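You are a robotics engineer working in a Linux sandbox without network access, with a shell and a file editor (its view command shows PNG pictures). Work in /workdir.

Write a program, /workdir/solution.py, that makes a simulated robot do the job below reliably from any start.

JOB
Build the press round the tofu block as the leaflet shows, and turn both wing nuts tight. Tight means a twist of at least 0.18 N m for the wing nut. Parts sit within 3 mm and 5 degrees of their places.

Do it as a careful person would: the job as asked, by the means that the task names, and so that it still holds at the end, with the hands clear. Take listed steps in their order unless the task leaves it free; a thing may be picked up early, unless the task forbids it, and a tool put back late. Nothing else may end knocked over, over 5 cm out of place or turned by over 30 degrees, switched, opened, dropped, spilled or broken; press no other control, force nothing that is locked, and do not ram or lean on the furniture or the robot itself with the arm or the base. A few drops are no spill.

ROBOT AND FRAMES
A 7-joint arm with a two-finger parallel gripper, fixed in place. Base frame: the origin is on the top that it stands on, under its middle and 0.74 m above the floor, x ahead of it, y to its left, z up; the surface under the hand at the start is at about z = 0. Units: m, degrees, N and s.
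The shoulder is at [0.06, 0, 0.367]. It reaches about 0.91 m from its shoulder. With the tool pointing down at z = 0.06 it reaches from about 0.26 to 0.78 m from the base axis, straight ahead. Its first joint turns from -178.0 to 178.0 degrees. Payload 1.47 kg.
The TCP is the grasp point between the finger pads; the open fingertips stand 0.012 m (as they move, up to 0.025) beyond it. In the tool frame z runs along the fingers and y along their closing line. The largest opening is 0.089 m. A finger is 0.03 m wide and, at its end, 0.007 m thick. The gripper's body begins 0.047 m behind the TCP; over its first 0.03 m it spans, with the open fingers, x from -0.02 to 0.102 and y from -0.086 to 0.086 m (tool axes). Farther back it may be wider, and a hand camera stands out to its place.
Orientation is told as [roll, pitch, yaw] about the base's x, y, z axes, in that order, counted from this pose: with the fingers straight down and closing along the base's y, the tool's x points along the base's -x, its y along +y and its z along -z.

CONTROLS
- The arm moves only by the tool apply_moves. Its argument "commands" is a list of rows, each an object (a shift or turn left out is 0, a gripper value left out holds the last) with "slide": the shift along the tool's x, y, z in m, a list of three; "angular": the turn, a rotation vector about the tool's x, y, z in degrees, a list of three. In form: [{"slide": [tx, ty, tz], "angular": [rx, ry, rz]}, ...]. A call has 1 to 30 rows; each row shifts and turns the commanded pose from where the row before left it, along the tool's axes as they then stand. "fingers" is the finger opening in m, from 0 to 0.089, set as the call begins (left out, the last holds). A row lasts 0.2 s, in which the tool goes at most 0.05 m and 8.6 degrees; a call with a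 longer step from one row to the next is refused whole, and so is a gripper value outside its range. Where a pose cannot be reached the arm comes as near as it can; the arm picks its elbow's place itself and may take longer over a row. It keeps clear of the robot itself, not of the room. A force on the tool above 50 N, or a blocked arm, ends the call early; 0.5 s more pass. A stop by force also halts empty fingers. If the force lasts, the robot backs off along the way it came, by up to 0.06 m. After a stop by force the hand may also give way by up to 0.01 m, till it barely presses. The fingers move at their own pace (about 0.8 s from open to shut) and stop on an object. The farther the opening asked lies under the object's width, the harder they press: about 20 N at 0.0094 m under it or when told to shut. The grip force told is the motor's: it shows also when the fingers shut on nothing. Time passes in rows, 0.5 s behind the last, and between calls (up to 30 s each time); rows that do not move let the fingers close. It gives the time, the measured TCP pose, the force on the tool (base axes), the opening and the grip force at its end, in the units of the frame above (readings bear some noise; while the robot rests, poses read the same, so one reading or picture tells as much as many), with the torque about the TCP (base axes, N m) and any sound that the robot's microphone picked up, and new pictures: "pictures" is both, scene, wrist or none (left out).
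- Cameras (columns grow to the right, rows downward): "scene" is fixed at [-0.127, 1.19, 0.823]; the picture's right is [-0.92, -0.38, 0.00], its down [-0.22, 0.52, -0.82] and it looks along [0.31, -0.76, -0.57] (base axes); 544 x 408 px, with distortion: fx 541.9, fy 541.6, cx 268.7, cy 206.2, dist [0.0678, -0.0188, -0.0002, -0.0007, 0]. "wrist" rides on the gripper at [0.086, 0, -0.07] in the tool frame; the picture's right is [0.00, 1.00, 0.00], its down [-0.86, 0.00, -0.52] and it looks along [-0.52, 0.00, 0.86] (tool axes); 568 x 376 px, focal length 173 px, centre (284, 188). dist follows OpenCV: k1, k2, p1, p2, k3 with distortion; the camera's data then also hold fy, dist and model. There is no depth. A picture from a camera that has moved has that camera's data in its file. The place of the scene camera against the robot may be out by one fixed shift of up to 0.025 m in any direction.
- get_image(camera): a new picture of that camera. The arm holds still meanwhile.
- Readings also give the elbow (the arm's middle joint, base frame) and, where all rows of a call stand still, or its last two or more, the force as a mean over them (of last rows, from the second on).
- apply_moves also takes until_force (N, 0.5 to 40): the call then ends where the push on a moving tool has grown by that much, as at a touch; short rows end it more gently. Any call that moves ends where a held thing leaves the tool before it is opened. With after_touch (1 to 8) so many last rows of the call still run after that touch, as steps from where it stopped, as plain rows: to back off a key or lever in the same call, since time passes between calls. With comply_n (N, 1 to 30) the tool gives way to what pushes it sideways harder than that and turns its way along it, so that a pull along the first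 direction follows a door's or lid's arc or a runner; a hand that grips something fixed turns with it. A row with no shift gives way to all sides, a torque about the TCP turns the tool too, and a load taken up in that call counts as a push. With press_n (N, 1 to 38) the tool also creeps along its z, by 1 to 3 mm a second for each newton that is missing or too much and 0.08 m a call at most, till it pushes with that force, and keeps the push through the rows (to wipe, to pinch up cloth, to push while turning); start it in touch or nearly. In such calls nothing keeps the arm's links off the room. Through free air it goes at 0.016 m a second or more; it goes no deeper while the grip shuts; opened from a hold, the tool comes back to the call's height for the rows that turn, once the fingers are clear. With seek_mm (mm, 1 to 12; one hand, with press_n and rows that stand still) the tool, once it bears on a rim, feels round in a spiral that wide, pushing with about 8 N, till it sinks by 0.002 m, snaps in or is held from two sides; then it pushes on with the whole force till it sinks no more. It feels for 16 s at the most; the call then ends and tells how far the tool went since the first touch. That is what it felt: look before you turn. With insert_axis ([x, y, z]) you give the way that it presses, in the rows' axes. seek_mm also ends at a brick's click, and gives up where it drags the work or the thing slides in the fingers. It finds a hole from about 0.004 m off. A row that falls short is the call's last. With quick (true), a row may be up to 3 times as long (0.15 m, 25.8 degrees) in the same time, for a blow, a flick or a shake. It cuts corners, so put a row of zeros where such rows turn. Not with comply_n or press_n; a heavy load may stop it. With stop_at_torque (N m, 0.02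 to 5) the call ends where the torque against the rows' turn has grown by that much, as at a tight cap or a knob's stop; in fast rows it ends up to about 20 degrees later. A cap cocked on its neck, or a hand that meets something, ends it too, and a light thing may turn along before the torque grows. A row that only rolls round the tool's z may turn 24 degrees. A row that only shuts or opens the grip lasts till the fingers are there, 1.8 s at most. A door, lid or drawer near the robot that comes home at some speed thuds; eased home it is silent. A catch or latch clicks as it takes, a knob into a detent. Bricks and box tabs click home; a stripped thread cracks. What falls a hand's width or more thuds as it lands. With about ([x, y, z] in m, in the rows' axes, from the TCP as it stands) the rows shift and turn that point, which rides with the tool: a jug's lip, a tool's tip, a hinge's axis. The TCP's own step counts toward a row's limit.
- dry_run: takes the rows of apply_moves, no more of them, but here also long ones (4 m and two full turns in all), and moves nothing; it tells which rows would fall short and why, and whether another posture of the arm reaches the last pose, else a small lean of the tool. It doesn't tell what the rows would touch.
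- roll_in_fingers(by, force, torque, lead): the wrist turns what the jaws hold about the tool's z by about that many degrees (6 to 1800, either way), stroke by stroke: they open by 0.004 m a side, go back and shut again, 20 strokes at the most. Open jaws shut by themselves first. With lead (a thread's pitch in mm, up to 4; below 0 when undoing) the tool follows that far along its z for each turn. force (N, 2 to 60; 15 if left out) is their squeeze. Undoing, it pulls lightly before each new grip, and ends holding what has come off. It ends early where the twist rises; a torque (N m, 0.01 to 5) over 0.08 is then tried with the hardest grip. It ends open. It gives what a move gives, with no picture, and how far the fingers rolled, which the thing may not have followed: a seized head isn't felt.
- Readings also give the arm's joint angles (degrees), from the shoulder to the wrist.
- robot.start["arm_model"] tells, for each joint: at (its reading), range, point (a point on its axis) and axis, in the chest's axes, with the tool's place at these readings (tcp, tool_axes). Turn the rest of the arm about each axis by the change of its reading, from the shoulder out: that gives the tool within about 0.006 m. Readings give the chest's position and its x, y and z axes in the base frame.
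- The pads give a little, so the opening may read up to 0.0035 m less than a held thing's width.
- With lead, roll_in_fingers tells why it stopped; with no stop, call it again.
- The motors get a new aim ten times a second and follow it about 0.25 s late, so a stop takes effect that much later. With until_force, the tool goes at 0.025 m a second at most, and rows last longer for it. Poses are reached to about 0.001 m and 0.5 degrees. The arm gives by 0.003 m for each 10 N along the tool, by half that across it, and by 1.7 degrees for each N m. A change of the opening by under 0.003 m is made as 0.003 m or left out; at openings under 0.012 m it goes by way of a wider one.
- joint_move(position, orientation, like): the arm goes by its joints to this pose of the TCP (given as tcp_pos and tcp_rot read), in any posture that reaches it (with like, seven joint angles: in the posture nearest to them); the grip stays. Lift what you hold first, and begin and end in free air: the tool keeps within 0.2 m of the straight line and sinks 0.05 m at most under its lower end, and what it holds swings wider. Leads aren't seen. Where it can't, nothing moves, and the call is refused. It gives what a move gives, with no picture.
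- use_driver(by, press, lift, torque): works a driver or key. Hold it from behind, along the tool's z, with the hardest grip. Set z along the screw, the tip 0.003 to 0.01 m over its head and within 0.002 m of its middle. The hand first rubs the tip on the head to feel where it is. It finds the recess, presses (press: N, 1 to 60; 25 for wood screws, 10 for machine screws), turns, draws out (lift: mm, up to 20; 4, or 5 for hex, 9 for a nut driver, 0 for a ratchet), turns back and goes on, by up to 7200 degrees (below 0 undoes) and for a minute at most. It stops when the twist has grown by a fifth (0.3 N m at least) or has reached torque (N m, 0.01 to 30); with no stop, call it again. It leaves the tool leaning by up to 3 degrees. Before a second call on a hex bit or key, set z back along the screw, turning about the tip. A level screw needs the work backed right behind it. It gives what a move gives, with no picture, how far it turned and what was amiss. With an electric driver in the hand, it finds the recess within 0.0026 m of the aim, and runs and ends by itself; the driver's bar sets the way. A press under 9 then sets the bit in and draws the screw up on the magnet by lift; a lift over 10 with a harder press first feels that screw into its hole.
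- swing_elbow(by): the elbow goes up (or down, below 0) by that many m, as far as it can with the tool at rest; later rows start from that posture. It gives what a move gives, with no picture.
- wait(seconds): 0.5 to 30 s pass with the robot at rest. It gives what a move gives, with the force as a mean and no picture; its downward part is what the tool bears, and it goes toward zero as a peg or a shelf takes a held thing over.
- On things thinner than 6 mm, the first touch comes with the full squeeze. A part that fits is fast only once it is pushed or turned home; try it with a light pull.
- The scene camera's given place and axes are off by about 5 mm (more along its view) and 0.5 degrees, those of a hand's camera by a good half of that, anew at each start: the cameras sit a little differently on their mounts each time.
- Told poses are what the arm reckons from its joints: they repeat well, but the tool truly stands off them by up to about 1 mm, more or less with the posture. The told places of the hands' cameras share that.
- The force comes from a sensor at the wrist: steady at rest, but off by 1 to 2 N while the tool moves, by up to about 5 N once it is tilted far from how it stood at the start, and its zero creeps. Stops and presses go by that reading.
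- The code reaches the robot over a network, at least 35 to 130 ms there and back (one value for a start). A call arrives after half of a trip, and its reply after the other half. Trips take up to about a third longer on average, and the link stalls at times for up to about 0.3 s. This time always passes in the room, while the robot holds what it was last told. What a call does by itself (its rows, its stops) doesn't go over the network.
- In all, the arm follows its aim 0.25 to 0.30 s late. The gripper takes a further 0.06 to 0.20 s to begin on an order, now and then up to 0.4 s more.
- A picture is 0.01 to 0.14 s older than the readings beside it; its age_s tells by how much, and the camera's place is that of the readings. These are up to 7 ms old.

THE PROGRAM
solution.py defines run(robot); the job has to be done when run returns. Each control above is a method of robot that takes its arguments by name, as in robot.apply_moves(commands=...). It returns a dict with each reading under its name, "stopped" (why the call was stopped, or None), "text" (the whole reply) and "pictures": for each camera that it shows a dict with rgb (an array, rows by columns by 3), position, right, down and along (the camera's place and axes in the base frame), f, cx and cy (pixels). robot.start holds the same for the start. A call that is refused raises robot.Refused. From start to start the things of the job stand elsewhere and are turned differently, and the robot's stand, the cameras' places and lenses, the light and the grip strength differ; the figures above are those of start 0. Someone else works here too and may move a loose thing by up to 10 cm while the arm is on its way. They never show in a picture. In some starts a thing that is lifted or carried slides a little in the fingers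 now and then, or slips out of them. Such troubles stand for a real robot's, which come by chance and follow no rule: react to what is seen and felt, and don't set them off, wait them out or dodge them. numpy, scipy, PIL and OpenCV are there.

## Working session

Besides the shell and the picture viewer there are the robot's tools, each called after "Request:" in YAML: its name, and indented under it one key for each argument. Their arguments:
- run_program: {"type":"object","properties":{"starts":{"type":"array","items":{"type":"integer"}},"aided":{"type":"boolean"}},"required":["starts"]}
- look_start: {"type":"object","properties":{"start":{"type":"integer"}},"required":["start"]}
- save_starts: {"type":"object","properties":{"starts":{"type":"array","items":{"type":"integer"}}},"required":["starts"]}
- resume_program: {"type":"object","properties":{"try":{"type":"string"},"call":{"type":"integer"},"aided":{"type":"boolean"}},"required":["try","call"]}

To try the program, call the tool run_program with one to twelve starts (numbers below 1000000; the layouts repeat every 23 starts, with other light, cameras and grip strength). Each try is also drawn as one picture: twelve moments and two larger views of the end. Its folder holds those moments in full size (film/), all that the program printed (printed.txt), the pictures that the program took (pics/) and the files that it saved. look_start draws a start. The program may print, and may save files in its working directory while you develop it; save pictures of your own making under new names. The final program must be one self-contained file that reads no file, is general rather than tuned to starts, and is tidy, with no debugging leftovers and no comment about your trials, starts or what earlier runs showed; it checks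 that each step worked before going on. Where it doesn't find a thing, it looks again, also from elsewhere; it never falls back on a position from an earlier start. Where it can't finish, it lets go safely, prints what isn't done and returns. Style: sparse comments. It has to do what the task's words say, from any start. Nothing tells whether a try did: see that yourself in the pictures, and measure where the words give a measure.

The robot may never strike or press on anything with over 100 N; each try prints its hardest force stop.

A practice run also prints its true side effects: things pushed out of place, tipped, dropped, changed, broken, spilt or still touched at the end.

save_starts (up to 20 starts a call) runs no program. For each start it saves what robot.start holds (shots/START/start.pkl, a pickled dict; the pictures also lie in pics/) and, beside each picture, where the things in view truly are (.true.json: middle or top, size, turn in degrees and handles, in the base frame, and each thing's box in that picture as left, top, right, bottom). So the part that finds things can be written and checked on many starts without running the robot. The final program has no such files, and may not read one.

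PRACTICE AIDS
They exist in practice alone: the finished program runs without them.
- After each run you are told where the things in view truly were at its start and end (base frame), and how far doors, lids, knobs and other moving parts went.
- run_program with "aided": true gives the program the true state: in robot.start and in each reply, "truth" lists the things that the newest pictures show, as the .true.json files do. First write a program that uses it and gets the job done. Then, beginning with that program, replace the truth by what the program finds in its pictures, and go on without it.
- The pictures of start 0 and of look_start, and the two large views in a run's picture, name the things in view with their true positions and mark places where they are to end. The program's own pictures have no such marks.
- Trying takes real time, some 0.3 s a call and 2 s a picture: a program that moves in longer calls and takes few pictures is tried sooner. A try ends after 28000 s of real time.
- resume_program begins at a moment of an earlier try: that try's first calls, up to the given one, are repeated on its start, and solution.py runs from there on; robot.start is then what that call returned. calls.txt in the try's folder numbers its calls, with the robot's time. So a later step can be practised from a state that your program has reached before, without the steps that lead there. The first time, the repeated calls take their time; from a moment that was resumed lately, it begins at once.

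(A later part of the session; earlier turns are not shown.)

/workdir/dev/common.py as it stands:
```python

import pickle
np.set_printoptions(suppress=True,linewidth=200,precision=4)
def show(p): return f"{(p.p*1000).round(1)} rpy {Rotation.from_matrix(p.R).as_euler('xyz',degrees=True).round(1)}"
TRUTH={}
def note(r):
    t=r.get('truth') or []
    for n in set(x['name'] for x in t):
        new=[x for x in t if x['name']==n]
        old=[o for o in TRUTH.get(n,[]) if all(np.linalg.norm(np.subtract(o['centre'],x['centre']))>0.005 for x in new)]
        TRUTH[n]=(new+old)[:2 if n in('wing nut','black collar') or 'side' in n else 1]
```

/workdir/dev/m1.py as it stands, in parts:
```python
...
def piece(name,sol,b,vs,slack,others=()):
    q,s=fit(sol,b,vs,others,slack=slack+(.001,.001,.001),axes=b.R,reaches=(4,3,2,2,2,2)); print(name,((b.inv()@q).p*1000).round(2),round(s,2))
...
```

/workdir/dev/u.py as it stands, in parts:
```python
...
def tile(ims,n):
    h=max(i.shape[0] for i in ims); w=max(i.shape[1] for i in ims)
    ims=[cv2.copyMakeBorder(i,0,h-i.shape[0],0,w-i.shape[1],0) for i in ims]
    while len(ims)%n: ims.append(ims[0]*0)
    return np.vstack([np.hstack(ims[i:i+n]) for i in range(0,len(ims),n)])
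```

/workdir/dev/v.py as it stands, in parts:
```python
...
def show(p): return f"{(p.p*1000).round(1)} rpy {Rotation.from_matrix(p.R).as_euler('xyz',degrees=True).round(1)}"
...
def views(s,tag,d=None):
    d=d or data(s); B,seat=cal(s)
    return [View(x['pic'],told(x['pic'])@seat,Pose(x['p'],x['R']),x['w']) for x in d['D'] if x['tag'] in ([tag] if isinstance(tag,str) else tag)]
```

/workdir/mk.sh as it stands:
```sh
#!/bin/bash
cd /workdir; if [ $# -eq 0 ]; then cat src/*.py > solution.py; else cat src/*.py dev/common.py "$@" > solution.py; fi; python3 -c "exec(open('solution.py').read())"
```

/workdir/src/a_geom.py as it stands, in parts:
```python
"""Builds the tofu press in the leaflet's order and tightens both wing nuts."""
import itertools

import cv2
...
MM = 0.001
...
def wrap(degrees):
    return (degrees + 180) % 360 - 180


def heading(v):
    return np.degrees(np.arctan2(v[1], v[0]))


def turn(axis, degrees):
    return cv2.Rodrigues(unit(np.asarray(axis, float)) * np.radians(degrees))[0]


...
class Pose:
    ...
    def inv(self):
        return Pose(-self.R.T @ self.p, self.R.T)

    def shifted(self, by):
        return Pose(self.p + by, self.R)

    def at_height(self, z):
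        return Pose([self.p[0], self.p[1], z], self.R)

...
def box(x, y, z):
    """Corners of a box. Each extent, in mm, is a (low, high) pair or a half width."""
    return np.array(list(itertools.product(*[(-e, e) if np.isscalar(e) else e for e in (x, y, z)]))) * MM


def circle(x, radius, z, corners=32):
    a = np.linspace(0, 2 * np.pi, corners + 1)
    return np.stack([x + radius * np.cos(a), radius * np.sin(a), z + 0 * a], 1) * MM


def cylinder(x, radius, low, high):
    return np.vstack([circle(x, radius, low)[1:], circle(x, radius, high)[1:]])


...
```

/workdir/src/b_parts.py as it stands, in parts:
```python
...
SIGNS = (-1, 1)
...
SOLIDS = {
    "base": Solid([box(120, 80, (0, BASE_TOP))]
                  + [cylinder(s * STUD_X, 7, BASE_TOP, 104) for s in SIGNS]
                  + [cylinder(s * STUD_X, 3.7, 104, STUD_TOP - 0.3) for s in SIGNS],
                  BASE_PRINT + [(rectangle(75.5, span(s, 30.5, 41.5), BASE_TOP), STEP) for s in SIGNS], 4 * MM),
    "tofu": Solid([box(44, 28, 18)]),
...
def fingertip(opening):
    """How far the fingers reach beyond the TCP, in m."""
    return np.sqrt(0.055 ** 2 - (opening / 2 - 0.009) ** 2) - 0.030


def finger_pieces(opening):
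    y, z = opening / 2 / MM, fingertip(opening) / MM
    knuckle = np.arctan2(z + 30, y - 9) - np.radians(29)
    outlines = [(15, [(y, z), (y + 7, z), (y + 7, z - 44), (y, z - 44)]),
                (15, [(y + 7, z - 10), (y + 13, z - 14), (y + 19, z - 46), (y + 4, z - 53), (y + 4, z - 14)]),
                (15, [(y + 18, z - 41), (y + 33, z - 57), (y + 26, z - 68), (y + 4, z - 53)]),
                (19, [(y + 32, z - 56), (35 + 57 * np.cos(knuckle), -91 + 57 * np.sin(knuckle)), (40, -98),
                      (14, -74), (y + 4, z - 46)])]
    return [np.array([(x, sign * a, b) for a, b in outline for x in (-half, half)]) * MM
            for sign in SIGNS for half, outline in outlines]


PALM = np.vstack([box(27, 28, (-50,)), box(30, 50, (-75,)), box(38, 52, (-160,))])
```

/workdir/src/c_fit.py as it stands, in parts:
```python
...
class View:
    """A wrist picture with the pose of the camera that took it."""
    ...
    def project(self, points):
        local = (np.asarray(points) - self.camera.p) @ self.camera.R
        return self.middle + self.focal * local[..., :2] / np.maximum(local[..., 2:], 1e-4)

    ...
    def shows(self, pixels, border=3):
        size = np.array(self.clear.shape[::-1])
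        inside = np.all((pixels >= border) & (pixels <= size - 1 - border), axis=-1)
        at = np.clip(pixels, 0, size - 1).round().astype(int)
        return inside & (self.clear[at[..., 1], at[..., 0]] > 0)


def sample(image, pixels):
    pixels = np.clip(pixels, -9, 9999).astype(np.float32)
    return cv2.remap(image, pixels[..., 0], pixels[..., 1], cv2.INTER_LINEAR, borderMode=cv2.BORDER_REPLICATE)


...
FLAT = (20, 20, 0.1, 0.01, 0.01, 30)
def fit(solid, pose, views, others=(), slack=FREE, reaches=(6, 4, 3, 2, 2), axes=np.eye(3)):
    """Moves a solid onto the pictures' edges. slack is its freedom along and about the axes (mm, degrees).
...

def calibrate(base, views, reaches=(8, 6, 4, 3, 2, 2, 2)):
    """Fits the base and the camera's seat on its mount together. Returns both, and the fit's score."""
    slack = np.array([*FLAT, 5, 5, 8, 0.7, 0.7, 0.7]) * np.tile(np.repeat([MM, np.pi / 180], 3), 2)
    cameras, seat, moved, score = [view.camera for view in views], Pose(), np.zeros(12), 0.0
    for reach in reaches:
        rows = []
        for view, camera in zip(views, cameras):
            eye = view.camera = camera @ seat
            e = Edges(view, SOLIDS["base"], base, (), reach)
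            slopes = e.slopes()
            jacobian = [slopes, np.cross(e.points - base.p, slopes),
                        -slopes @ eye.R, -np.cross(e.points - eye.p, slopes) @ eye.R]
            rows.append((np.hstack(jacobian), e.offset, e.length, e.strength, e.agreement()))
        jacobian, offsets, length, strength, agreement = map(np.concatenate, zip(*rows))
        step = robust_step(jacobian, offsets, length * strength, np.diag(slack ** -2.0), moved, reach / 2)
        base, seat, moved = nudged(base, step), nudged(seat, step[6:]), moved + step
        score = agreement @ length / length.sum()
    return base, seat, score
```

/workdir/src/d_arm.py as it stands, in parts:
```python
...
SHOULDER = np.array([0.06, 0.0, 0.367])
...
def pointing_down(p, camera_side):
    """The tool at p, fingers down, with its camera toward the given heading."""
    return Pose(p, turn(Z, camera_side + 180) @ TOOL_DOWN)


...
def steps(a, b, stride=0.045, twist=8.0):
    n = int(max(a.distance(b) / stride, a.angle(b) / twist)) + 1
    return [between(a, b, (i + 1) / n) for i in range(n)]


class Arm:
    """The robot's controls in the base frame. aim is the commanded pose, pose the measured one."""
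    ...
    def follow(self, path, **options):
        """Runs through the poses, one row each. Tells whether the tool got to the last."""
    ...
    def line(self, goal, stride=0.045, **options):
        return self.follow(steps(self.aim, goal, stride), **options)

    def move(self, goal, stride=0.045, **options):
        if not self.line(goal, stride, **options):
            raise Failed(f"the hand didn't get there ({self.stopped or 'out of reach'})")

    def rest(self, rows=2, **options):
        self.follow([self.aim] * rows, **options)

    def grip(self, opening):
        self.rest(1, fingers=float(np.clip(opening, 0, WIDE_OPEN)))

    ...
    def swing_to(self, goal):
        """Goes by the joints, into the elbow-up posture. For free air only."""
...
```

```bash
cd /workdir && python3 - <<'E'
s=open('src/c_fit.py').read()
s=s.replace("reaches=(8, 6, 4, 3, 2, 2, 2)):\n    \"\"\"Fits the base","reaches=(8, 6, 4, 4, 3, 3, 2, 2, 2, 2)):\n    \"\"\"Fits the base")
open('src/c_fit.py','w').write(s)
E
cat > dev/x0.py <<'E'
class Rig:
    def __init__(s,robot):
        s.robot=robot; s.a=Arm(robot); s.seat=Pose(); note(robot.start)
    def look(s):
        r=s.robot.get_image(camera='wrist'); note(r); c=r['pictures']['wrist']
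        U,_,V=np.linalg.svd(np.stack([c['right'],c['down'],c['along']],1))
        return View(c,Pose(c['position'],U@V)@s.seat,s.a.pose,s.a.opening)
    def go(s,T):
        a=s.a; a.move(a.aim.at_height(0.24)); a.swing_to(T.at_height(0.24)); a.move(T)
    def calib(s):
        a=s.a; b=TRUTH['tofu press base'][0]; c=np.array(b['centre']); az=heading(c-SHOULDER); V=[]
        ys=sorted([b['yaw']+90,b['yaw']-90],key=lambda y:abs(wrap(y-az)))
        for y in [az-100,az+100,ys[0]]:
            a.swing_to(pointing_down([c[0],c[1],0.19],y)); V.append(s.look())
        a.move(a.aim.at_height(0.11),fingers=0.04); V.append(s.look())
        s.B,s.seat,sc=calibrate(Pose([*c[:2],0],turn(Z,b['yaw'])),V); print('cal',sc,show(s.B),show(s.seat))
    def st(s,tag):
        a=s.a; print(tag,'t',a.reply['clock'],show(a.pose),'w',a.opening,'g',a.squeeze,'F',a.force,'T',a.torque,a.stopped,[l for l in a.reply['text'].split('\n') if 'sound' in l.lower() or 'note' in l.lower()])
def nearest_yaw(c,yaw):
    return min([yaw,yaw+180],key=lambda y:abs(wrap(y-heading(c-SHOULDER))))
E
cat > dev/e5.py <<'E'
def run(robot):
    s=Rig(robot); a=s.a; s.calib()
    t=TRUTH['tofu block'][0]; c=np.array(t['centre']); P=Pose(c,turn(Z,t['yaw']))
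    s.go(pointing_down(c+0.09*Z,nearest_yaw(c,t['yaw']))); a.grip(0.072)
    P,sc=fit(SOLIDS['tofu'],P,[s.look()]); print(show(P),sc)
    G=pointing_down(P.p+0.014*Z,nearest_yaw(c,heading(P.x)))
    a.line(G,until_force=5); s.st('down')
    for w in [0.057,0.056,0.0555,0.055,0.0545,0.054,0.053]:
        a.grip(w); a.rest(3); s.st(f'grip {w}')
        a.line(G.shifted(0.004*Z),0.002); a.rest(3); s.st('  lifted'); print('   ',show(fit(SOLIDS['tofu'],P,[s.look()])[0]),TRUTH['tofu block'])
        a.line(G,0.002); a.grip(0.066)
    a.move(a.aim.at_height(0.2))
E
./mk.sh dev/x0.py dev/e5.py
```

```text
(no output)
```

Request:
run_program:
  starts: [7]
  aided: true

```text
start 7: the program ran to its end; ended at 80 s after 64 calls; force stops 0; side effects: none; picture: runs/009_start7/film.png
truly, at the start (base frame, m): tofu press base middle [0.338, -0.217, 0.07], turned -90.0 degrees; tofu block middle [0.191, -0.418, 0.028], turned 18.0 degrees; long mould side middle [0.196, 0.067, 0.041], turned -91.0 degrees; short mould side middle [0.346, 0.065, 0.037], turned -91.0 degrees; black collar middle [0.285, -0.397, 0.016], turned -106.0 degrees; long mould side middle [0.271, 0.066, 0.041], turned -91.0 degrees; short mould side middle [0.421, 0.064, 0.037], turned -91.0 degrees; black collar middle [0.271, -0.694, 0.016], turned -63.0 degrees; press lid middle [0.213, -0.549, 0.03], turned -35.0 degrees; press bar middle [0.448, -0.552, 0.018], turned 16.0 degrees; wing nut middle [0.297, -0.466, 0.019], turned 93.0 degrees; wing nut middle [0.32, -0.68, 0.019], turned 17.0 degrees; green board middle [0.311, 0.086, 0.011], turned -91.0 degrees; tofu press leaflet middle [0.588, -0.22, 0.133], turned -90.0 degrees
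truly, at the end (base frame, m): tofu press base middle [0.338, -0.217, 0.07], turned -90.0 degrees; tofu block middle [0.191, -0.419, 0.028], turned 18.0 degrees; long mould side middle [0.196, 0.067, 0.041], turned -91.0 degrees; short mould side middle [0.346, 0.065, 0.037], turned -91.0 degrees; black collar middle [0.285, -0.397, 0.016], turned -106.0 degrees; long mould side middle [0.271, 0.066, 0.041], turned -91.0 degrees; short mould side middle [0.421, 0.064, 0.037], turned -91.0 degrees; black collar middle [0.271, -0.694, 0.016], turned -63.0 degrees; press lid middle [0.213, -0.549, 0.03], turned -35.0 degrees; press bar middle [0.448, -0.552, 0.018], turned 16.0 degrees; wing nut middle [0.297, -0.463, 0.019], turned 93.0 degrees; wing nut middle [0.317, -0.681, 0.019], turned 17.0 degrees; teal board middle [0.281, -0.543, 0.005], turned -81.0 degrees
.056 g 0.0 F [0.  0.1 0. ] T [0.   0.01 0.01] None []
    [ 192.  -417.7   25.4] rpy [-0. -2. 18.] [{'name': 'tofu block', 'centre': [0.191, -0.418, 0.028], 'size': [0.088, 0.056, 0.036], 'yaw': 18.0, 'tilt': 0, 'foot_top_z': [0.01, 0.046]}]
grip 0.0555 t 42.5 [ 191.  -418.1   39.2] rpy [-180.    -0.2 -162. ] w 0.0552 g 0.1 F [-0.3  0.4  0.1] T [-0.04  0.03  0.02] None []
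  lifted t 45.0 [ 191.3 -418.1   43.1] rpy [-180.    -0.2 -162. ] w 0.0552 g 0.0 F [ 0.1  0.2 -0.2] T [-0.02  0.04  0.01] None []
    [ 192.7 -417.5   24.9] rpy [ 0.3 -2.1 18. ] [{'name': 'tofu block', 'centre': [0.191, -0.418, 0.028], 'size': [0.088, 0.056, 0.036], 'yaw': 18.0, 'tilt': 0, 'foot_top_z': [0.01, 0.046]}]
grip 0.055 t 49.8 [ 191.5 -418.1   38.6] rpy [-180.    -0.1 -162. ] w 0.0552 g 0.9 F [0.2 0.2 0.5] T [0.   0.05 0.01] None []
  lifted t 52.3 [ 191.4 -418.    42.9] rpy [-180.    -0.2 -162. ] w 0.0552 g 0.2 F [ 0.3  0.  -0.1] T [-0.04  0.04  0.  ] None []
    [ 192.9 -417.5   24.7] rpy [ 0.1 -2.2 18.1] [{'name': 'tofu block', 'centre': [0.191, -0.418, 0.028], 'size': [0.088, 0.056, 0.036], 'yaw': 18.0, 'tilt': 0, 'foot_top_z': [0.01, 0.046]}]
grip 0.0545 t 57.6 [ 191.4 -418.6   39.2] rpy [-180.    -0.1 -162. ] w 0.0548 g 1.1 F [ 0.7 -0.8 -0.2] T [-0.02  0.04  0.  ] None []
  lifted t 60.1 [ 191.2 -418.6   43.4] rpy [-180.    -0.2 -162. ] w 0.0548 g 0.9 F [ 0.5 -0.8 -0.1] T [-0.03  0.04  0.01] None []
    [ 192.7 -417.8   24.7] rpy [ 0.1 -2.2 18. ] [{'name': 'tofu block', 'centre': [0.191, -0.419, 0.028], 'size': [0.088, 0.056, 0.036], 'yaw': 18.0, 'tilt': 0, 'foot_top_z': [0.01, 0.046]}]
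grip 0.054 t 65.4 [ 191.5 -418.6   39.1] rpy [-180.    -0.1 -162.1] w 0.0532 g 1.5 F [ 0.2 -0.4  0.6] T [ 0.05  0.03 -0.01] None []
  lifted t 68.1 [ 191.4 -418.    43.1] rpy [ 179.9   -0.2 -162.1] w 0.0532 g 1.4 F [-0.1  0.3  0.2] T [-0.02  0.    0.  ] None []
    [ 192.7 -416.9   24.6] rpy [ 0.6 -2.5 18.7] [{'name': 'tofu block', 'centre': [0.191, -0.418, 0.028], 'size': [0.088, 0.056, 0.036], 'yaw': 18.0, 'tilt': 0, 'foot_top_z': [0.01, 0.046]}]
grip 0.053 t 73.1 [ 191.3 -418.5   39.8] rpy [ 179.9   -0.1 -162.1] w 0.0528 g 2.1 F [ 0.2 -0.4  1.1] T [0.04 0.03 0.01] None []
  lifted t 75.6 [ 191.2 -418.4   42.6] rpy [ 179.9   -0.1 -162.1] w 0.0524 g 1.2 F [ 0.   0.1 -1.7] T [-0.01 -0.01  0.01] None []
    [ 192.7 -416.9   26.5] rpy [ 0.9 -2.7 19. ] [{'name': 'tofu block', 'centre': [0.191, -0.419, 0.03], 'size': [0.088, 0.056, 0.036], 'yaw': 18.0, 'tilt': 0, 'foot_top_z': [0.012, 0.048]}]
```

```bash
cd /workdir && cat >> dev/common.py <<'E'
LOG=open('log.txt','w') if __name__!='__main__' else None
def log(*a): print(*a,file=LOG,flush=True)
E
sed -i 's/print(/log(/' dev/x0.py
cat > dev/e5.py <<'E'
def run(robot):
    s=Rig(robot); a=s.a; s.calib()
    t=TRUTH['tofu block'][0]; c=np.array(t['centre']); P=Pose(c,turn(Z,t['yaw']))
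    s.go(pointing_down(c+0.09*Z,nearest_yaw(c,t['yaw']))); a.grip(0.072)
    G=pointing_down(P.p+0.014*Z,nearest_yaw(c,heading(P.x)))
    a.line(G,until_force=5); s.st('down')
    for w in [0.052,0.051,0.05,0.049,0.048,0.046]:
        a.grip(w); s.st(f'grip {w}'); a.rest(3); s.st(f'grip {w}')
        a.line(G.shifted(0.006*Z),0.003); a.rest(3); s.st('  lifted'); robot.wait(seconds=15); s.look(); log('   ',TRUTH['tofu block'][0]['centre'])
        a.line(G,0.002); a.grip(0.066)
    a.move(a.aim.at_height(0.2))
E
./mk.sh dev/x0.py dev/e5.py
```

```text
(no output)
```

Request:
run_program:
  starts: [7]
  aided: true

```text
start 7: the program ran to its end; ended at 165 s after 62 calls; force stops 0; side effects: none; picture: runs/010_start7/film.png
truly, at the start (base frame, m): tofu press base middle [0.338, -0.217, 0.07], turned -90.0 degrees; tofu block middle [0.191, -0.418, 0.028], turned 18.0 degrees; long mould side middle [0.196, 0.067, 0.041], turned -91.0 degrees; short mould side middle [0.346, 0.065, 0.037], turned -91.0 degrees; black collar middle [0.285, -0.397, 0.016], turned -106.0 degrees; long mould side middle [0.271, 0.066, 0.041], turned -91.0 degrees; short mould side middle [0.421, 0.064, 0.037], turned -91.0 degrees; black collar middle [0.271, -0.694, 0.016], turned -63.0 degrees; press lid middle [0.213, -0.549, 0.03], turned -35.0 degrees; press bar middle [0.448, -0.552, 0.018], turned 16.0 degrees; wing nut middle [0.297, -0.466, 0.019], turned 93.0 degrees; wing nut middle [0.32, -0.68, 0.019], turned 17.0 degrees; green board middle [0.311, 0.086, 0.011], turned -91.0 degrees; tofu press leaflet middle [0.588, -0.22, 0.133], turned -90.0 degrees
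truly, at the end (base frame, m): tofu press base middle [0.338, -0.217, 0.07], turned -90.0 degrees; tofu block middle [0.19, -0.419, 0.028], turned 18.0 degrees; long mould side middle [0.196, 0.067, 0.041], turned -91.0 degrees; short mould side middle [0.346, 0.065, 0.037], turned -91.0 degrees; black collar middle [0.285, -0.397, 0.016], turned -106.0 degrees; long mould side middle [0.271, 0.066, 0.041], turned -91.0 degrees; short mould side middle [0.421, 0.064, 0.037], turned -91.0 degrees; black collar middle [0.271, -0.694, 0.016], turned -63.0 degrees; press lid middle [0.213, -0.549, 0.03], turned -35.0 degrees; press bar middle [0.448, -0.552, 0.018], turned 16.0 degrees; wing nut middle [0.297, -0.463, 0.019], turned 93.0 degrees; wing nut middle [0.317, -0.681, 0.019], turned 17.0 degrees; teal board middle [0.281, -0.543, 0.005], turned -81.0 degrees
```

```bash
cd /workdir && cat runs/010*/log.txt
```

```text
cal 0.7256147314497337 [ 337.9 -216.8    0. ] rpy [ -0.    0.  -90.1] [ 0.5 -1.4 10.2] rpy [-0.2  0.1  0. ]
down t 25.7 [ 190.7 -417.9   41.8] rpy [ 179.9    0.2 -161.8] w 0.072 g 0.0 F [0.1 0.  0.3] T [0.01 0.02 0.  ] None []
grip 0.052 t 26.7 [ 191.  -418.4   42.3] rpy [-180.     0.2 -161.8] w 0.0508 g 3.5 F [0.3 0.2 0.9] T [ 0.    0.08 -0.01] None []
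grip 0.052 t 28.0 [ 191.  -418.4   42.3] rpy [-180.     0.2 -161.8] w 0.0508 g 3.7 F [0.3 0.5 1.3] T [0.01 0.02 0.  ] None []
  lifted t 30.3 [ 191.1 -418.3   47.1] rpy [-180.     0.2 -161.8] w 0.0508 g 2.8 F [ 0.1  0.4 -1.9] T [-0.06  0.01  0.  ] None []
    [0.19, -0.418, 0.033]
grip 0.051 t 49.5 [ 190.7 -418.    42.3] rpy [-180.     0.2 -161.8] w 0.0516 g 2.5 F [0.  0.1 1. ] T [-0.04  0.02  0.02] None []
grip 0.051 t 50.7 [ 190.7 -418.    42.3] rpy [-180.     0.2 -161.8] w 0.0516 g 2.4 F [0. 0. 1.] T [0.03 0.01 0.01] None []
  lifted t 53.0 [ 190.7 -417.9   47.2] rpy [-180.     0.2 -161.8] w 0.0516 g 1.9 F [ 0.1  0.1 -1.7] T [-0.01  0.02  0.01] None []
    [0.19, -0.418, 0.033]
grip 0.05 t 72.2 [ 191.2 -418.    42.7] rpy [ 179.9    0.2 -161.8] w 0.0508 g 3.4 F [0.  0.9 3.2] T [0.04 0.06 0.01] None []
grip 0.05 t 73.5 [ 191.2 -418.    42.7] rpy [ 179.9    0.2 -161.8] w 0.0512 g 3.4 F [-0.1  0.7  2.8] T [0.04 0.03 0.01] None []
  lifted t 75.8 [ 191.2 -418.1   47.3] rpy [ 179.9    0.2 -161.8] w 0.0508 g 2.5 F [ 0.2  0.3 -1.6] T [-0.04  0.04  0.  ] None []
    [0.19, -0.418, 0.033]
grip 0.049 t 95.7 [ 190.9 -417.9   42.2] rpy [ 179.9    0.3 -161.8] w 0.0492 g 0.0 F [0.  0.  0.6] T [0.   0.   0.01] None []
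grip 0.049 t 96.3 [ 190.9 -418.1   42. ] rpy [ 179.9    0.2 -161.8] w 0.0508 g 6.4 F [ 0.2 -0.4  1.8] T [0.05 0.06 0.03] stopped in row 1: the held thing left the tool; the commanded pose is now the measured one []
  lifted t 98.6 [ 190.8 -418.1   48.1] rpy [ 179.9    0.2 -161.8] w 0.05 g 3.5 F [ 0.3 -0.1 -1.6] T [0.02 0.04 0.01] None []
    [0.19, -0.418, 0.034]
grip 0.048 t 118.2 [ 191.2 -418.7   43. ] rpy [ 179.9    0.3 -161.8] w 0.0496 g 4.7 F [ 0.  -0.5  1.1] T [-0.06  0.01  0.  ] None []
grip 0.048 t 119.4 [ 191.2 -418.7   43. ] rpy [ 179.9    0.3 -161.8] w 0.0496 g 4.9 F [ 0.1 -0.6  1.7] T [-0.05 -0.06  0.02] None []
  lifted t 121.7 [ 190.9 -418.3   47.5] rpy [ 179.9    0.2 -161.8] w 0.0492 g 3.6 F [ 0.2 -0.1 -1.6] T [0.01 0.03 0.  ] None []
    [0.19, -0.418, 0.032]
grip 0.046 t 142.1 [ 190.8 -418.2   42.4] rpy [ 179.8    0.2 -161.8] w 0.0472 g 2.4 F [-0.1  0.   0.2] T [0.08 0.05 0.01] None []
grip 0.046 t 143.4 [ 190.8 -418.2   42.3] rpy [ 179.8    0.2 -161.8] w 0.0476 g 4.9 F [-0.4  0.1  0.2] T [ 0.09 -0.03  0.02] None []
  lifted t 145.7 [ 190.6 -417.9   47.9] rpy [ 179.8    0.2 -161.8] w 0.0472 g 5.0 F [ 0.  -0.1 -1.4] T [0.01 0.   0.01] None []
    [0.19, -0.418, 0.034]
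```

```bash
cd /workdir && cat > dev/e6.py <<'E'
def run(robot):
    s=Rig(robot); a=s.a; s.calib()
    t=[t for t in TRUTH['wing nut'] if t['tilt']<5][0]; c=np.array(t['centre']); P=Pose(c,turn(Z,t['yaw'])); N=SOLIDS['nut']
    y=nearest_yaw(c,t['yaw']+90)
    s.go(pointing_down(c+0.06*Z,y)); a.grip(0.054)
    P,sc=fit(N,P,[s.look()],slack=FLAT); log(show(P),sc)
    G=pointing_down(P.p+0.021*Z,nearest_yaw(c,heading(P.y)))
    a.line(G,until_force=5); s.st('down'); a.grip(0); a.rest(); s.st('grip')
    a.line(G.shifted(0.05*Z)); H,sc=fit(N,a.pose@G.inv()@P,[s.look()]); H=a.pose.inv()@H; log('in hand',show(H),sc)
    S=s.B([0.098,0,0.14]); az=heading(S-SHOULDER)
    T=pointing_down(S,az+90); T=T.shifted(S-(T@H)([0,0,-0.011]))
    s.go(T.shifted(0.006*Z)); a.rest(); v=s.look(); s.st('above')
    H2,sc=fit(N,a.pose@H,[v]); B2,sb=fit(SOLIDS['base'],s.B,[v],[(N,H2)],FLAT,(2,2,2)); log(show(B2.inv()@H2),sc,sb,show(s.B.inv()@B2))
    a.line(T.shifted(-0.005*Z),0.001,until_force=3); s.st('touch'); log(a.reply['text']); s.look(); log(TRUTH['wing nut'])
    for k in range(6):
        for j in range(3):
            a.follow(steps(a.aim,a.aim@Pose(R=turn(Z,60)),twist=16),press_n=4); s.st(f'turn {k}'); a.aim=Pose(a.aim.p*[1,1,0]+Z*(a.pose.p[2]-0.0003*a.force[2]),a.aim.R)
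            if k==0 and j==0: log(a.reply['text'])
        s.look(); log(TRUTH['wing nut'][0])
        a.grip(0.052); s.st('open'); s.look(); log(TRUTH['wing nut'][0])
        a.follow([a.aim@Pose(R=turn(Z,-20*i)) for i in range(1,10)]); a.grip(0); s.st('regrip')
    a.grip(0.06)
    a.line(a.aim.at_height(0.24))
E
./mk.sh dev/x0.py dev/e6.py
```

```text
(no output)
```

Request:
run_program:
  starts: [9]
  aided: true

```text
start 9: the program ran to its end; ended at 99 s after 75 calls; force stops 0; side effects: none; picture: runs/011_start9/film.png
truly, at the start (base frame, m): tofu press base middle [0.283, 0.301, 0.07], turned -106.0 degrees; tofu block middle [0.227, 0.089, 0.028], turned 175.0 degrees; long mould side middle [0.199, 0.601, 0.041], turned -90.0 degrees; short mould side middle [0.349, 0.601, 0.037], turned -90.0 degrees; black collar middle [0.367, 0.104, 0.016], turned 176.0 degrees; long mould side middle [0.274, 0.601, 0.041], turned -90.0 degrees; short mould side middle [0.424, 0.601, 0.037], turned -90.0 degrees; black collar middle [0.268, -0.064, 0.016], turned 9.0 degrees; press lid middle [0.21, -0.121, 0.03], turned -87.0 degrees; press bar middle [0.435, -0.058, 0.018], turned 132.0 degrees; wing nut middle [0.314, -0.087, 0.021], turned -87.0 degrees; wing nut middle [0.411, -0.201, 0.019], turned 103.0 degrees; tofu press leaflet middle [0.595, 0.31, 0.133], turned -92.0 degrees
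truly, at the end (base frame, m): tofu press base middle [0.282, 0.3, 0.07], turned -107.0 degrees; tofu block middle [0.227, 0.089, 0.028], turned 175.0 degrees; long mould side middle [0.199, 0.601, 0.041], turned -90.0 degrees; short mould side middle [0.349, 0.601, 0.037], turned -90.0 degrees; black collar middle [0.367, 0.104, 0.016], turned 176.0 degrees; long mould side middle [0.274, 0.601, 0.041], turned -90.0 degrees; short mould side middle [0.424, 0.601, 0.037], turned -90.0 degrees; black collar middle [0.268, -0.064, 0.016], turned 9.0 degrees; press lid middle [0.21, -0.121, 0.03], turned -87.0 degrees; press bar middle [0.435, -0.058, 0.018], turned 132.0 degrees; wing nut middle [0.254, 0.206, 0.146], turned 46.0 degrees; teal board middle [0.302, -0.047, 0.005], turned -87.0 degrees; tofu press leaflet middle [0.595, 0.31, 0.133], turned -92.0 degrees
```

```bash
cd /workdir && cat runs/011*/log.txt | sed "s/'name': 'wing nut', //; s/'size': \[0.042, 0.018, 0.022\], //"; ls runs/011*/pics
```

```text
cal 0.6842434576466817 [282.7 301.2  -0. ] rpy [   0.     0.  -106.1] [-0.6  1.8 -0.5] rpy [0.2 0.2 0.2]
[314.2 -85.9  21. ] rpy [ -0.    0.  -87.2] 0.7440732217047077
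down t 24.4 [313.9 -85.4  42.2] rpy [-179.9    0.     2.7] w 0.0538 g 0.0 F [ 0.3 -0.1  0.2] T [0.01 0.04 0.01] None []
grip t 27.1 [313.8 -85.4  42.3] rpy [-179.9    0.     2.7] w 0.0417 g 28.2 F [0.3 0.  0.6] T [0.   0.03 0.01] None []
in hand [-0.5  0.3 22. ] rpy [177.7   0.   89.1] 0.69526516173681
above t 33.9 [254.8 207.2 179.1] rpy [179.9  -0.1 136.5] w 0.0417 g 28.1 F [ 0.3  0.  -0.2] T [0.02 0.05 0.  ] None []
[ 98.3   0.2 156.9] rpy [ -0.4  -1.6 154.7] 0.6940661939408846 0.5976848582988243 [-0.3 -0.2 -0.1] rpy [-0.  -0.  -0.1]
touch t 36.5 [254.5 206.5 170.9] rpy [180.   -0.1 136.5] w 0.0417 g 27.4 F [ 0.4 -2.  -1.4] T [-0.01  0.13 -0.01] stopped in row 10: the force on the tool changed by as much as was asked; the commanded pose now lies on the row's line, as far along as the tool got []
clock: 36.5
tcp_pos: [0.2545, 0.2065, 0.1709]
tcp_rot: [0.0, 0.1, -43.5]
ft_force: [0.4, -2.0, -1.4]
ft_torque: [-0.01, 0.13, -0.01]
gripper_width: 0.0417
gripper_force: 27.4
joint angles: [46.5, -18.9, 0.2, 165.5, 0.3, 33.4, -90.1]
elbow: [0.0291, -0.0331, 0.661]
joints allow a turn about the tool's z of: [300.0, -130.0]
chest position: [-0.0, -0.0002, 0.367]
chest axes: [[1.0, 0.0, 0.0], [0.0, 1.0, 0.0], [0.0, 0.0, 1.0]]
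stopped in row 10: the force on the tool changed by as much as was asked; the commanded pose now lies on the row's line, as far along as the tool got
[{'centre': [0.255, 0.206, 0.15], 'yaw': 46.0, 'tilt': 0, 'foot_top_z': [0.139, 0.161]}, {'name': 'wing nut', 'centre': [0.411, -0.198, 0.019], 'size': [0.042, 0.018, 0.022], 'yaw': 103.0, 'tilt': 90, 'foot_top_z': [0.003, 0.034]}]
turn 0 t 38.0 [255.2 206.8 170.8] rpy [180.    0.   76.7] w 0.0417 g 28.2 F [ 1.3 -4.   1.9] T [-0.04  0.04  0.03] None []
clock: 38.0
tcp_pos: [0.2552, 0.2068, 0.1708]
tcp_rot: [0.0, 0.0, -103.3]
ft_force: [1.3, -4.0, 1.9]
ft_torque: [-0.04, 0.04, 0.03]
gripper_width: 0.0417
gripper_force: 28.2
joint angles: [37.0, -19.1, 11.1, 165.4, 6.6, 33.5, -34.7]
elbow: [0.016, -0.02, 0.6608]
joints allow a turn about the tool's z of: [240.0, -190.0]
chest position: [-0.0, -0.0002, 0.367]
chest axes: [[1.0, 0.0, 0.0], [0.0, 1.0, 0.0], [0.0, 0.0, 1.0]]
turn 0 t 39.4 [255.4 206.4 170.6] rpy [179.9  -0.1  16.9] w 0.0417 g 28.0 F [ 1.  -6.2  3.8] T [-0.06  0.09  0.04] None []
turn 0 t 40.8 [254.7 205.8 170.4] rpy [179.9  -0.1 -43.4] w 0.0417 g 28.0 F [ 0.9 -6.4  4. ] T [-0.05  0.01  0.03] None []
{'centre': [0.254, 0.206, 0.149], 'yaw': -134.0, 'tilt': 0, 'foot_top_z': [0.138, 0.16]}
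open t 42.3 [254.7 205.9 170.4] rpy [179.9  -0.1 -43.3] w 0.0523 g 0.1 F [0.3 0.1 0.1] T [-0.01  0.03  0.  ] None []
{'centre': [0.254, 0.206, 0.149], 'yaw': -134.0, 'tilt': 0, 'foot_top_z': [0.138, 0.16]}
regrip t 46.5 [253.9 206.5 168.7] rpy [-179.7    0.1  136.9] w 0.0417 g 28.3 F [-3.  -1.7  2. ] T [ 0.03  0.04 -0.01] None []
turn 1 t 47.9 [254.1 206.6 168.4] rpy [-179.8    0.1   76.4] w 0.0417 g 28.7 F [-1.7 -4.3  3.9] T [0.   0.   0.02] None []
turn 1 t 49.4 [254.3 206.4 168.2] rpy [-179.9    0.3   16.6] w 0.0417 g 28.5 F [-1.3 -4.9  4.3] T [0.   0.06 0.02] None []
turn 1 t 50.8 [254.4 206.  168.1] rpy [180.    0.1 -43.4] w 0.0417 g 27.4 F [-0.4 -3.4  1.6] T [0.04 0.05 0.02] None []
{'centre': [0.254, 0.206, 0.148], 'yaw': 46.0, 'tilt': 0, 'foot_top_z': [0.137, 0.159]}
open t 51.9 [254.9 207.6 167.5] rpy [180.    0.1 -43.4] w 0.0519 g 0.1 F [ 0.1 -0.2 -0.1] T [0.04 0.   0.  ] None []
{'centre': [0.254, 0.206, 0.148], 'yaw': 46.0, 'tilt': 0, 'foot_top_z': [0.137, 0.159]}
regrip t 56.1 [254.1 206.5 167. ] rpy [-179.9    0.1  136.8] w 0.0417 g 27.6 F [-1.8 -1.9 -0.2] T [ 0.08 -0.05  0.01] None []
turn 2 t 57.5 [254.7 206.6 166.9] rpy [180.    0.2  76.7] w 0.0417 g 27.8 F [-1.4 -4.5  3.7] T [0.02 0.02 0.03] None []
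turn 2 t 58.9 [255.1 206.3 166.7] rpy [179.9   0.2  16.7] w 0.0417 g 27.8 F [ 1.7 -6.   2.7] T [0.   0.02 0.03] None []
turn 2 t 60.3 [254.9 205.7 166.1] rpy [179.9   0.1 -43.6] w 0.0417 g 28.3 F [ 0.1 -8.   4.5] T [0.03 0.04 0.03] None []
{'centre': [0.255, 0.206, 0.148], 'yaw': -134.0, 'tilt': 0, 'foot_top_z': [0.137, 0.159]}
open t 61.8 [255.  205.7 166.2] rpy [179.9   0.1 -43.5] w 0.0519 g 0.0 F [ 0.4 -0.5  0. ] T [ 0.07  0.05 -0.01] None []
{'centre': [0.255, 0.206, 0.148], 'yaw': -134.0, 'tilt': 0, 'foot_top_z': [0.137, 0.159]}
regrip t 66.0 [254.  206.8 164.6] rpy [-179.9    0.   136.7] w 0.0417 g 27.4 F [-3.5 -2.   1.7] T [ 0.09 -0.02 -0.02] None []
turn 3 t 67.5 [254.9 206.9 164.4] rpy [180.    0.1  76.9] w 0.0417 g 27.5 F [-0.9 -2.1  2.9] T [0.03 0.03 0.04] None []
turn 3 t 68.9 [255.3 206.4 164.2] rpy [179.9   0.   16.8] w 0.0417 g 27.3 F [ 1.8 -5.6  3.8] T [-0.01  0.05  0.04] None []
turn 3 t 70.3 [255.2 205.7 164.1] rpy [179.9  -0.1 -43.5] w 0.0417 g 28.2 F [ 0.8 -7.6  5.1] T [0.07 0.04 0.02] None []
{'centre': [0.255, 0.206, 0.147], 'yaw': 46.0, 'tilt': 0, 'foot_top_z': [0.136, 0.158]}
open t 72.0 [255.2 205.6 164.1] rpy [179.9   0.  -43.5] w 0.0519 g 0.1 F [ 0.4 -0.2  0.1] T [ 0.03  0.04 -0.01] None []
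{'centre': [0.255, 0.206, 0.147], 'yaw': 46.0, 'tilt': 0, 'foot_top_z': [0.136, 0.158]}
regrip t 76.2 [254.  206.7 162.8] rpy [-179.9    0.   136.8] w 0.0417 g 27.4 F [-0.6 -2.9  1.2] T [0.04 0.01 0.  ] None []
turn 4 t 77.6 [254.6 206.9 162.4] rpy [180.    0.1  76.8] w 0.0417 g 28.1 F [-1.4 -4.2  4.2] T [ 0.01 -0.01  0.03] None []
turn 4 t 79.0 [254.7 206.5 162.2] rpy [179.9   0.1  16.8] w 0.0417 g 28.0 F [ 2.  -4.2  0.6] T [0.04 0.06 0.03] None []
turn 4 t 80.4 [254.4 205.7 162. ] rpy [179.8   0.1 -43.3] w 0.0417 g 27.7 F [-2.  -7.2  6.2] T [ 0.11 -0.06  0.03] None []
{'centre': [0.254, 0.206, 0.147], 'yaw': -134.0, 'tilt': 0, 'foot_top_z': [0.135, 0.158]}
open t 81.9 [254.3 205.7 162. ] rpy [179.9   0.1 -43.4] w 0.0519 g 0.0 F [ 0.2 -0.2 -0.2] T [0.03 0.02 0.  ] None []
{'centre': [0.254, 0.206, 0.147], 'yaw': -134.0, 'tilt': 0, 'foot_top_z': [0.136, 0.158]}
regrip t 86.2 [254.  206.2 160.8] rpy [-179.8   -0.   136.7] w 0.0417 g 27.2 F [ 0.3 -3.3 -0.1] T [0.13 0.03 0.  ] None []
turn 5 t 87.6 [253.9 206.2 160.6] rpy [-179.8    0.    76.8] w 0.0417 g 28.0 F [-0.8 -4.1  0.7] T [ 0.05 -0.02  0.02] None []
turn 5 t 89.0 [253.8 206.3 160.4] rpy [-179.9    0.1   16.8] w 0.0417 g 28.4 F [-4.6 -3.5  4.5] T [0.08 0.03 0.03] None []
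turn 5 t 90.5 [253.8 206.3 160.2] rpy [180.    0.2 -43.2] w 0.0417 g 28.1 F [-3.9 -4.2  2.6] T [ 0.05 -0.01  0.01] None []
{'centre': [0.254, 0.206, 0.146], 'yaw': 46.0, 'tilt': 0, 'foot_top_z': [0.135, 0.157]}
open t 92.2 [253.8 206.3 160.2] rpy [180.    0.2 -43.2] w 0.0519 g 0.1 F [ 0.2 -0.4 -0.2] T [0.06 0.02 0.  ] None []
{'centre': [0.254, 0.206, 0.146], 'yaw': 46.0, 'tilt': 0, 'foot_top_z': [0.135, 0.157]}
regrip t 96.6 [253.7 206.5 159.4] rpy [-179.7    0.   136.8] w 0.0417 g 27.6 F [-2.6 -1.8  1.9] T [ 0.06  0.11 -0.03] None []
000_scene.json
000_scene.png
000_wrist.json
000_wrist.png
003_wrist.json
003_wrist.png
005_wrist.json
005_wrist.png
008_wrist.json
008_wrist.png
010_wrist.json
010_wrist.png
016_wrist.json
016_wrist.png
022_wrist.json
022_wrist.png
028_wrist.json
028_wrist.png
030_wrist.json
030_wrist.png
035_wrist.json
035_wrist.png
037_wrist.json
037_wrist.png
045_wrist.json
045_wrist.png
047_wrist.json
047_wrist.png
054_wrist.json
054_wrist.png
057_wrist.json
057_wrist.png
064_wrist.json
064_wrist.png
066_wrist.json
066_wrist.png
074_wrist.json
074_wrist.png
076_wrist.json
076_wrist.png
083_wrist.json
083_wrist.png
086_wrist.json
086_wrist.png
```

```bash
cd /workdir
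cd dev && cat > t4.py <<'E'
from v import *
ims=[]
for s,i in [(5,0),(5,3)]:
    v=views(s,'base')[i]; k=2.5
    im=cv2.resize((255*(v.rgb[:,:,::-1]/255.)**0.6).astype(np.uint8),None,fx=k,fy=k,interpolation=cv2.INTER_CUBIC)
    y,z=v.opening/2,fingertip(v.opening)
    for sg in (-1,1):
      for (a,b) in [(y+.011,z-.046),(y+.026,z-.061)]:
        for x in (.010,.015,.020):
            q=(v.project(v.tool([x,sg*a,b]))+.5)*k-.5; cv2.circle(im,tuple(q.astype(int)),3,(0,0,255),-1)
    for P in finger_pieces(v.opening)[4:]:
        q=(v.project(v.tool(P))+.5)*k-.5
        cv2.polylines(im,[q[1::2].astype(np.int32)],True,(0,255,0),1,cv2.LINE_AA)
    ims.append(im[450:])
cv2.imwrite('../tmp/a.png',np.vstack(ims))
E
python3 t4.py
```

```text
(no output)
```

View /workdir/tmp/a.png

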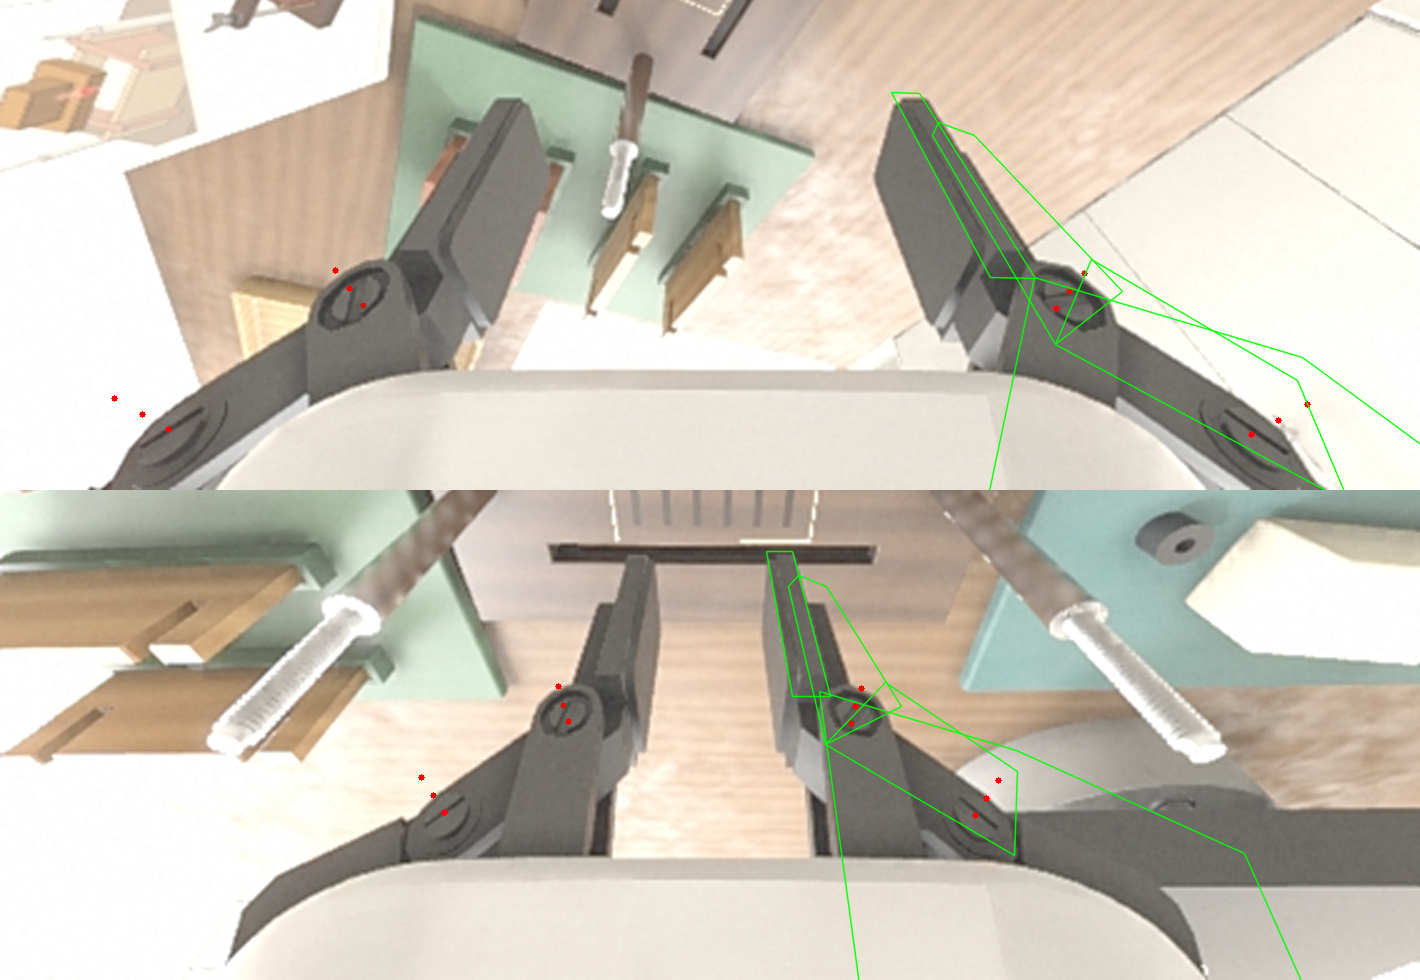

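```bash
cd /workdir && python3 - <<'E'
s=open('src/b_parts.py').read()
s=s[:s.index('def finger_pieces')]
s+='''def finger_pieces(opening):
    y, z = opening / 2 / MM, fingertip(opening) / MM
    knuckle = np.arctan2(z + 30, y - 9) - np.radians(29)
    outlines = [(15, [(y, z), (y + 7, z), (y + 7, z - 44), (y, z - 44)]),
                (10, [(y + 7, z - 10), (y + 13, z - 14), (y + 18, z - 46), (y + 4, z - 46)]),
                (15, [(y + 4, z - 42), (y + 11, z - 39), (y + 18, z - 44), (27, -80), (13, -72)]),
                (10, [(y + 15, z - 41), (y + 32, z - 57), (y + 26, z - 68), (y + 4, z - 53)]),
                (9, [(y + 30, z - 55), (35 + 57 * np.cos(knuckle), -91 + 57 * np.sin(knuckle)), (40, -98),
                     (y + 20, z - 65)])]
    return [np.array([(x, sign * a, b) for a, b in outline for x in (-half, half)]) * MM
            for half, outline in outlines for sign in SIGNS]


def skin(piece, spacing):
    """Points all over a convex piece."""
    points = []
    for corners in piece[ConvexHull(piece).simplices]:
        n = int(np.ptp(corners, axis=0).max() / spacing * 1.5) + 1
        points += [np.array([i, j, n - i - j]) @ corners / n for i in range(n + 1) for j in range(n + 1 - i)]
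    points = np.array(points)
    return np.vstack([piece, points[np.unique((points / spacing).round(), axis=0, return_index=True)[1]]])


HOUSING = np.vstack([skin(np.vstack([box(29, 30, (-47,)), box(33, 53, (-72,)), box(41, 55, (-160,))]), 10 * MM),
                     skin(box((-63, -36), 20, (-128, -82)), 10 * MM),
                     skin(box((72, 112), 17, (-108, -63)), 8 * MM),
                     skin(box((35, 100), 15, (-135, -92)), 12 * MM),
                     skin(cylinder(0, 52, -340, -160)[::4], 25 * MM)])


@functools.cache
def hand_skin(opening_mm):
    return np.vstack([skin(piece, 5 * MM) for piece in finger_pieces(opening_mm * MM)] + [HOUSING])
'''
open('src/b_parts.py','w').write(s)
s=open('src/a_geom.py').read()
s=s.replace("import itertools\n","import functools\nimport itertools\n")
open('src/a_geom.py','w').write(s)
E
cd dev && python3 -c "
import time;t=time.time()
from v import *
print(time.time()-t);t=time.time();print(len(HOUSING),len(hand_skin(30)),time.time()-t)"
cat > t5.py <<'E'
from v import *
ims=[]
def mosaic(V,z,res=0.002):
    xs,ys=np.meshgrid(np.arange(0.95,-0.35,-res),np.arange(0.9,-0.85,-res),indexing='ij')
    P=np.stack([xs,ys,z+0*xs],-1); best=np.zeros(xs.shape); out=np.zeros((*xs.shape,3),np.uint8)
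    for v in V:
        px=v.project(P); w=v.shows(px)/np.linalg.norm(P-v.camera.p,axis=-1); m=w>best; best[m]=w[m]; out[m]=sample(v.rgb,px)[m]
    return out
cv2.imwrite('../tmp/a.png',tile([mosaic(views(s,'survey'),0.01,0.0025)[:,:,::-1] for s in (0,2,5,7,14,21)],2))
E
python3 t5.py
```

```text
0.38445520401000977
1032 2794 0.04150223731994629
```

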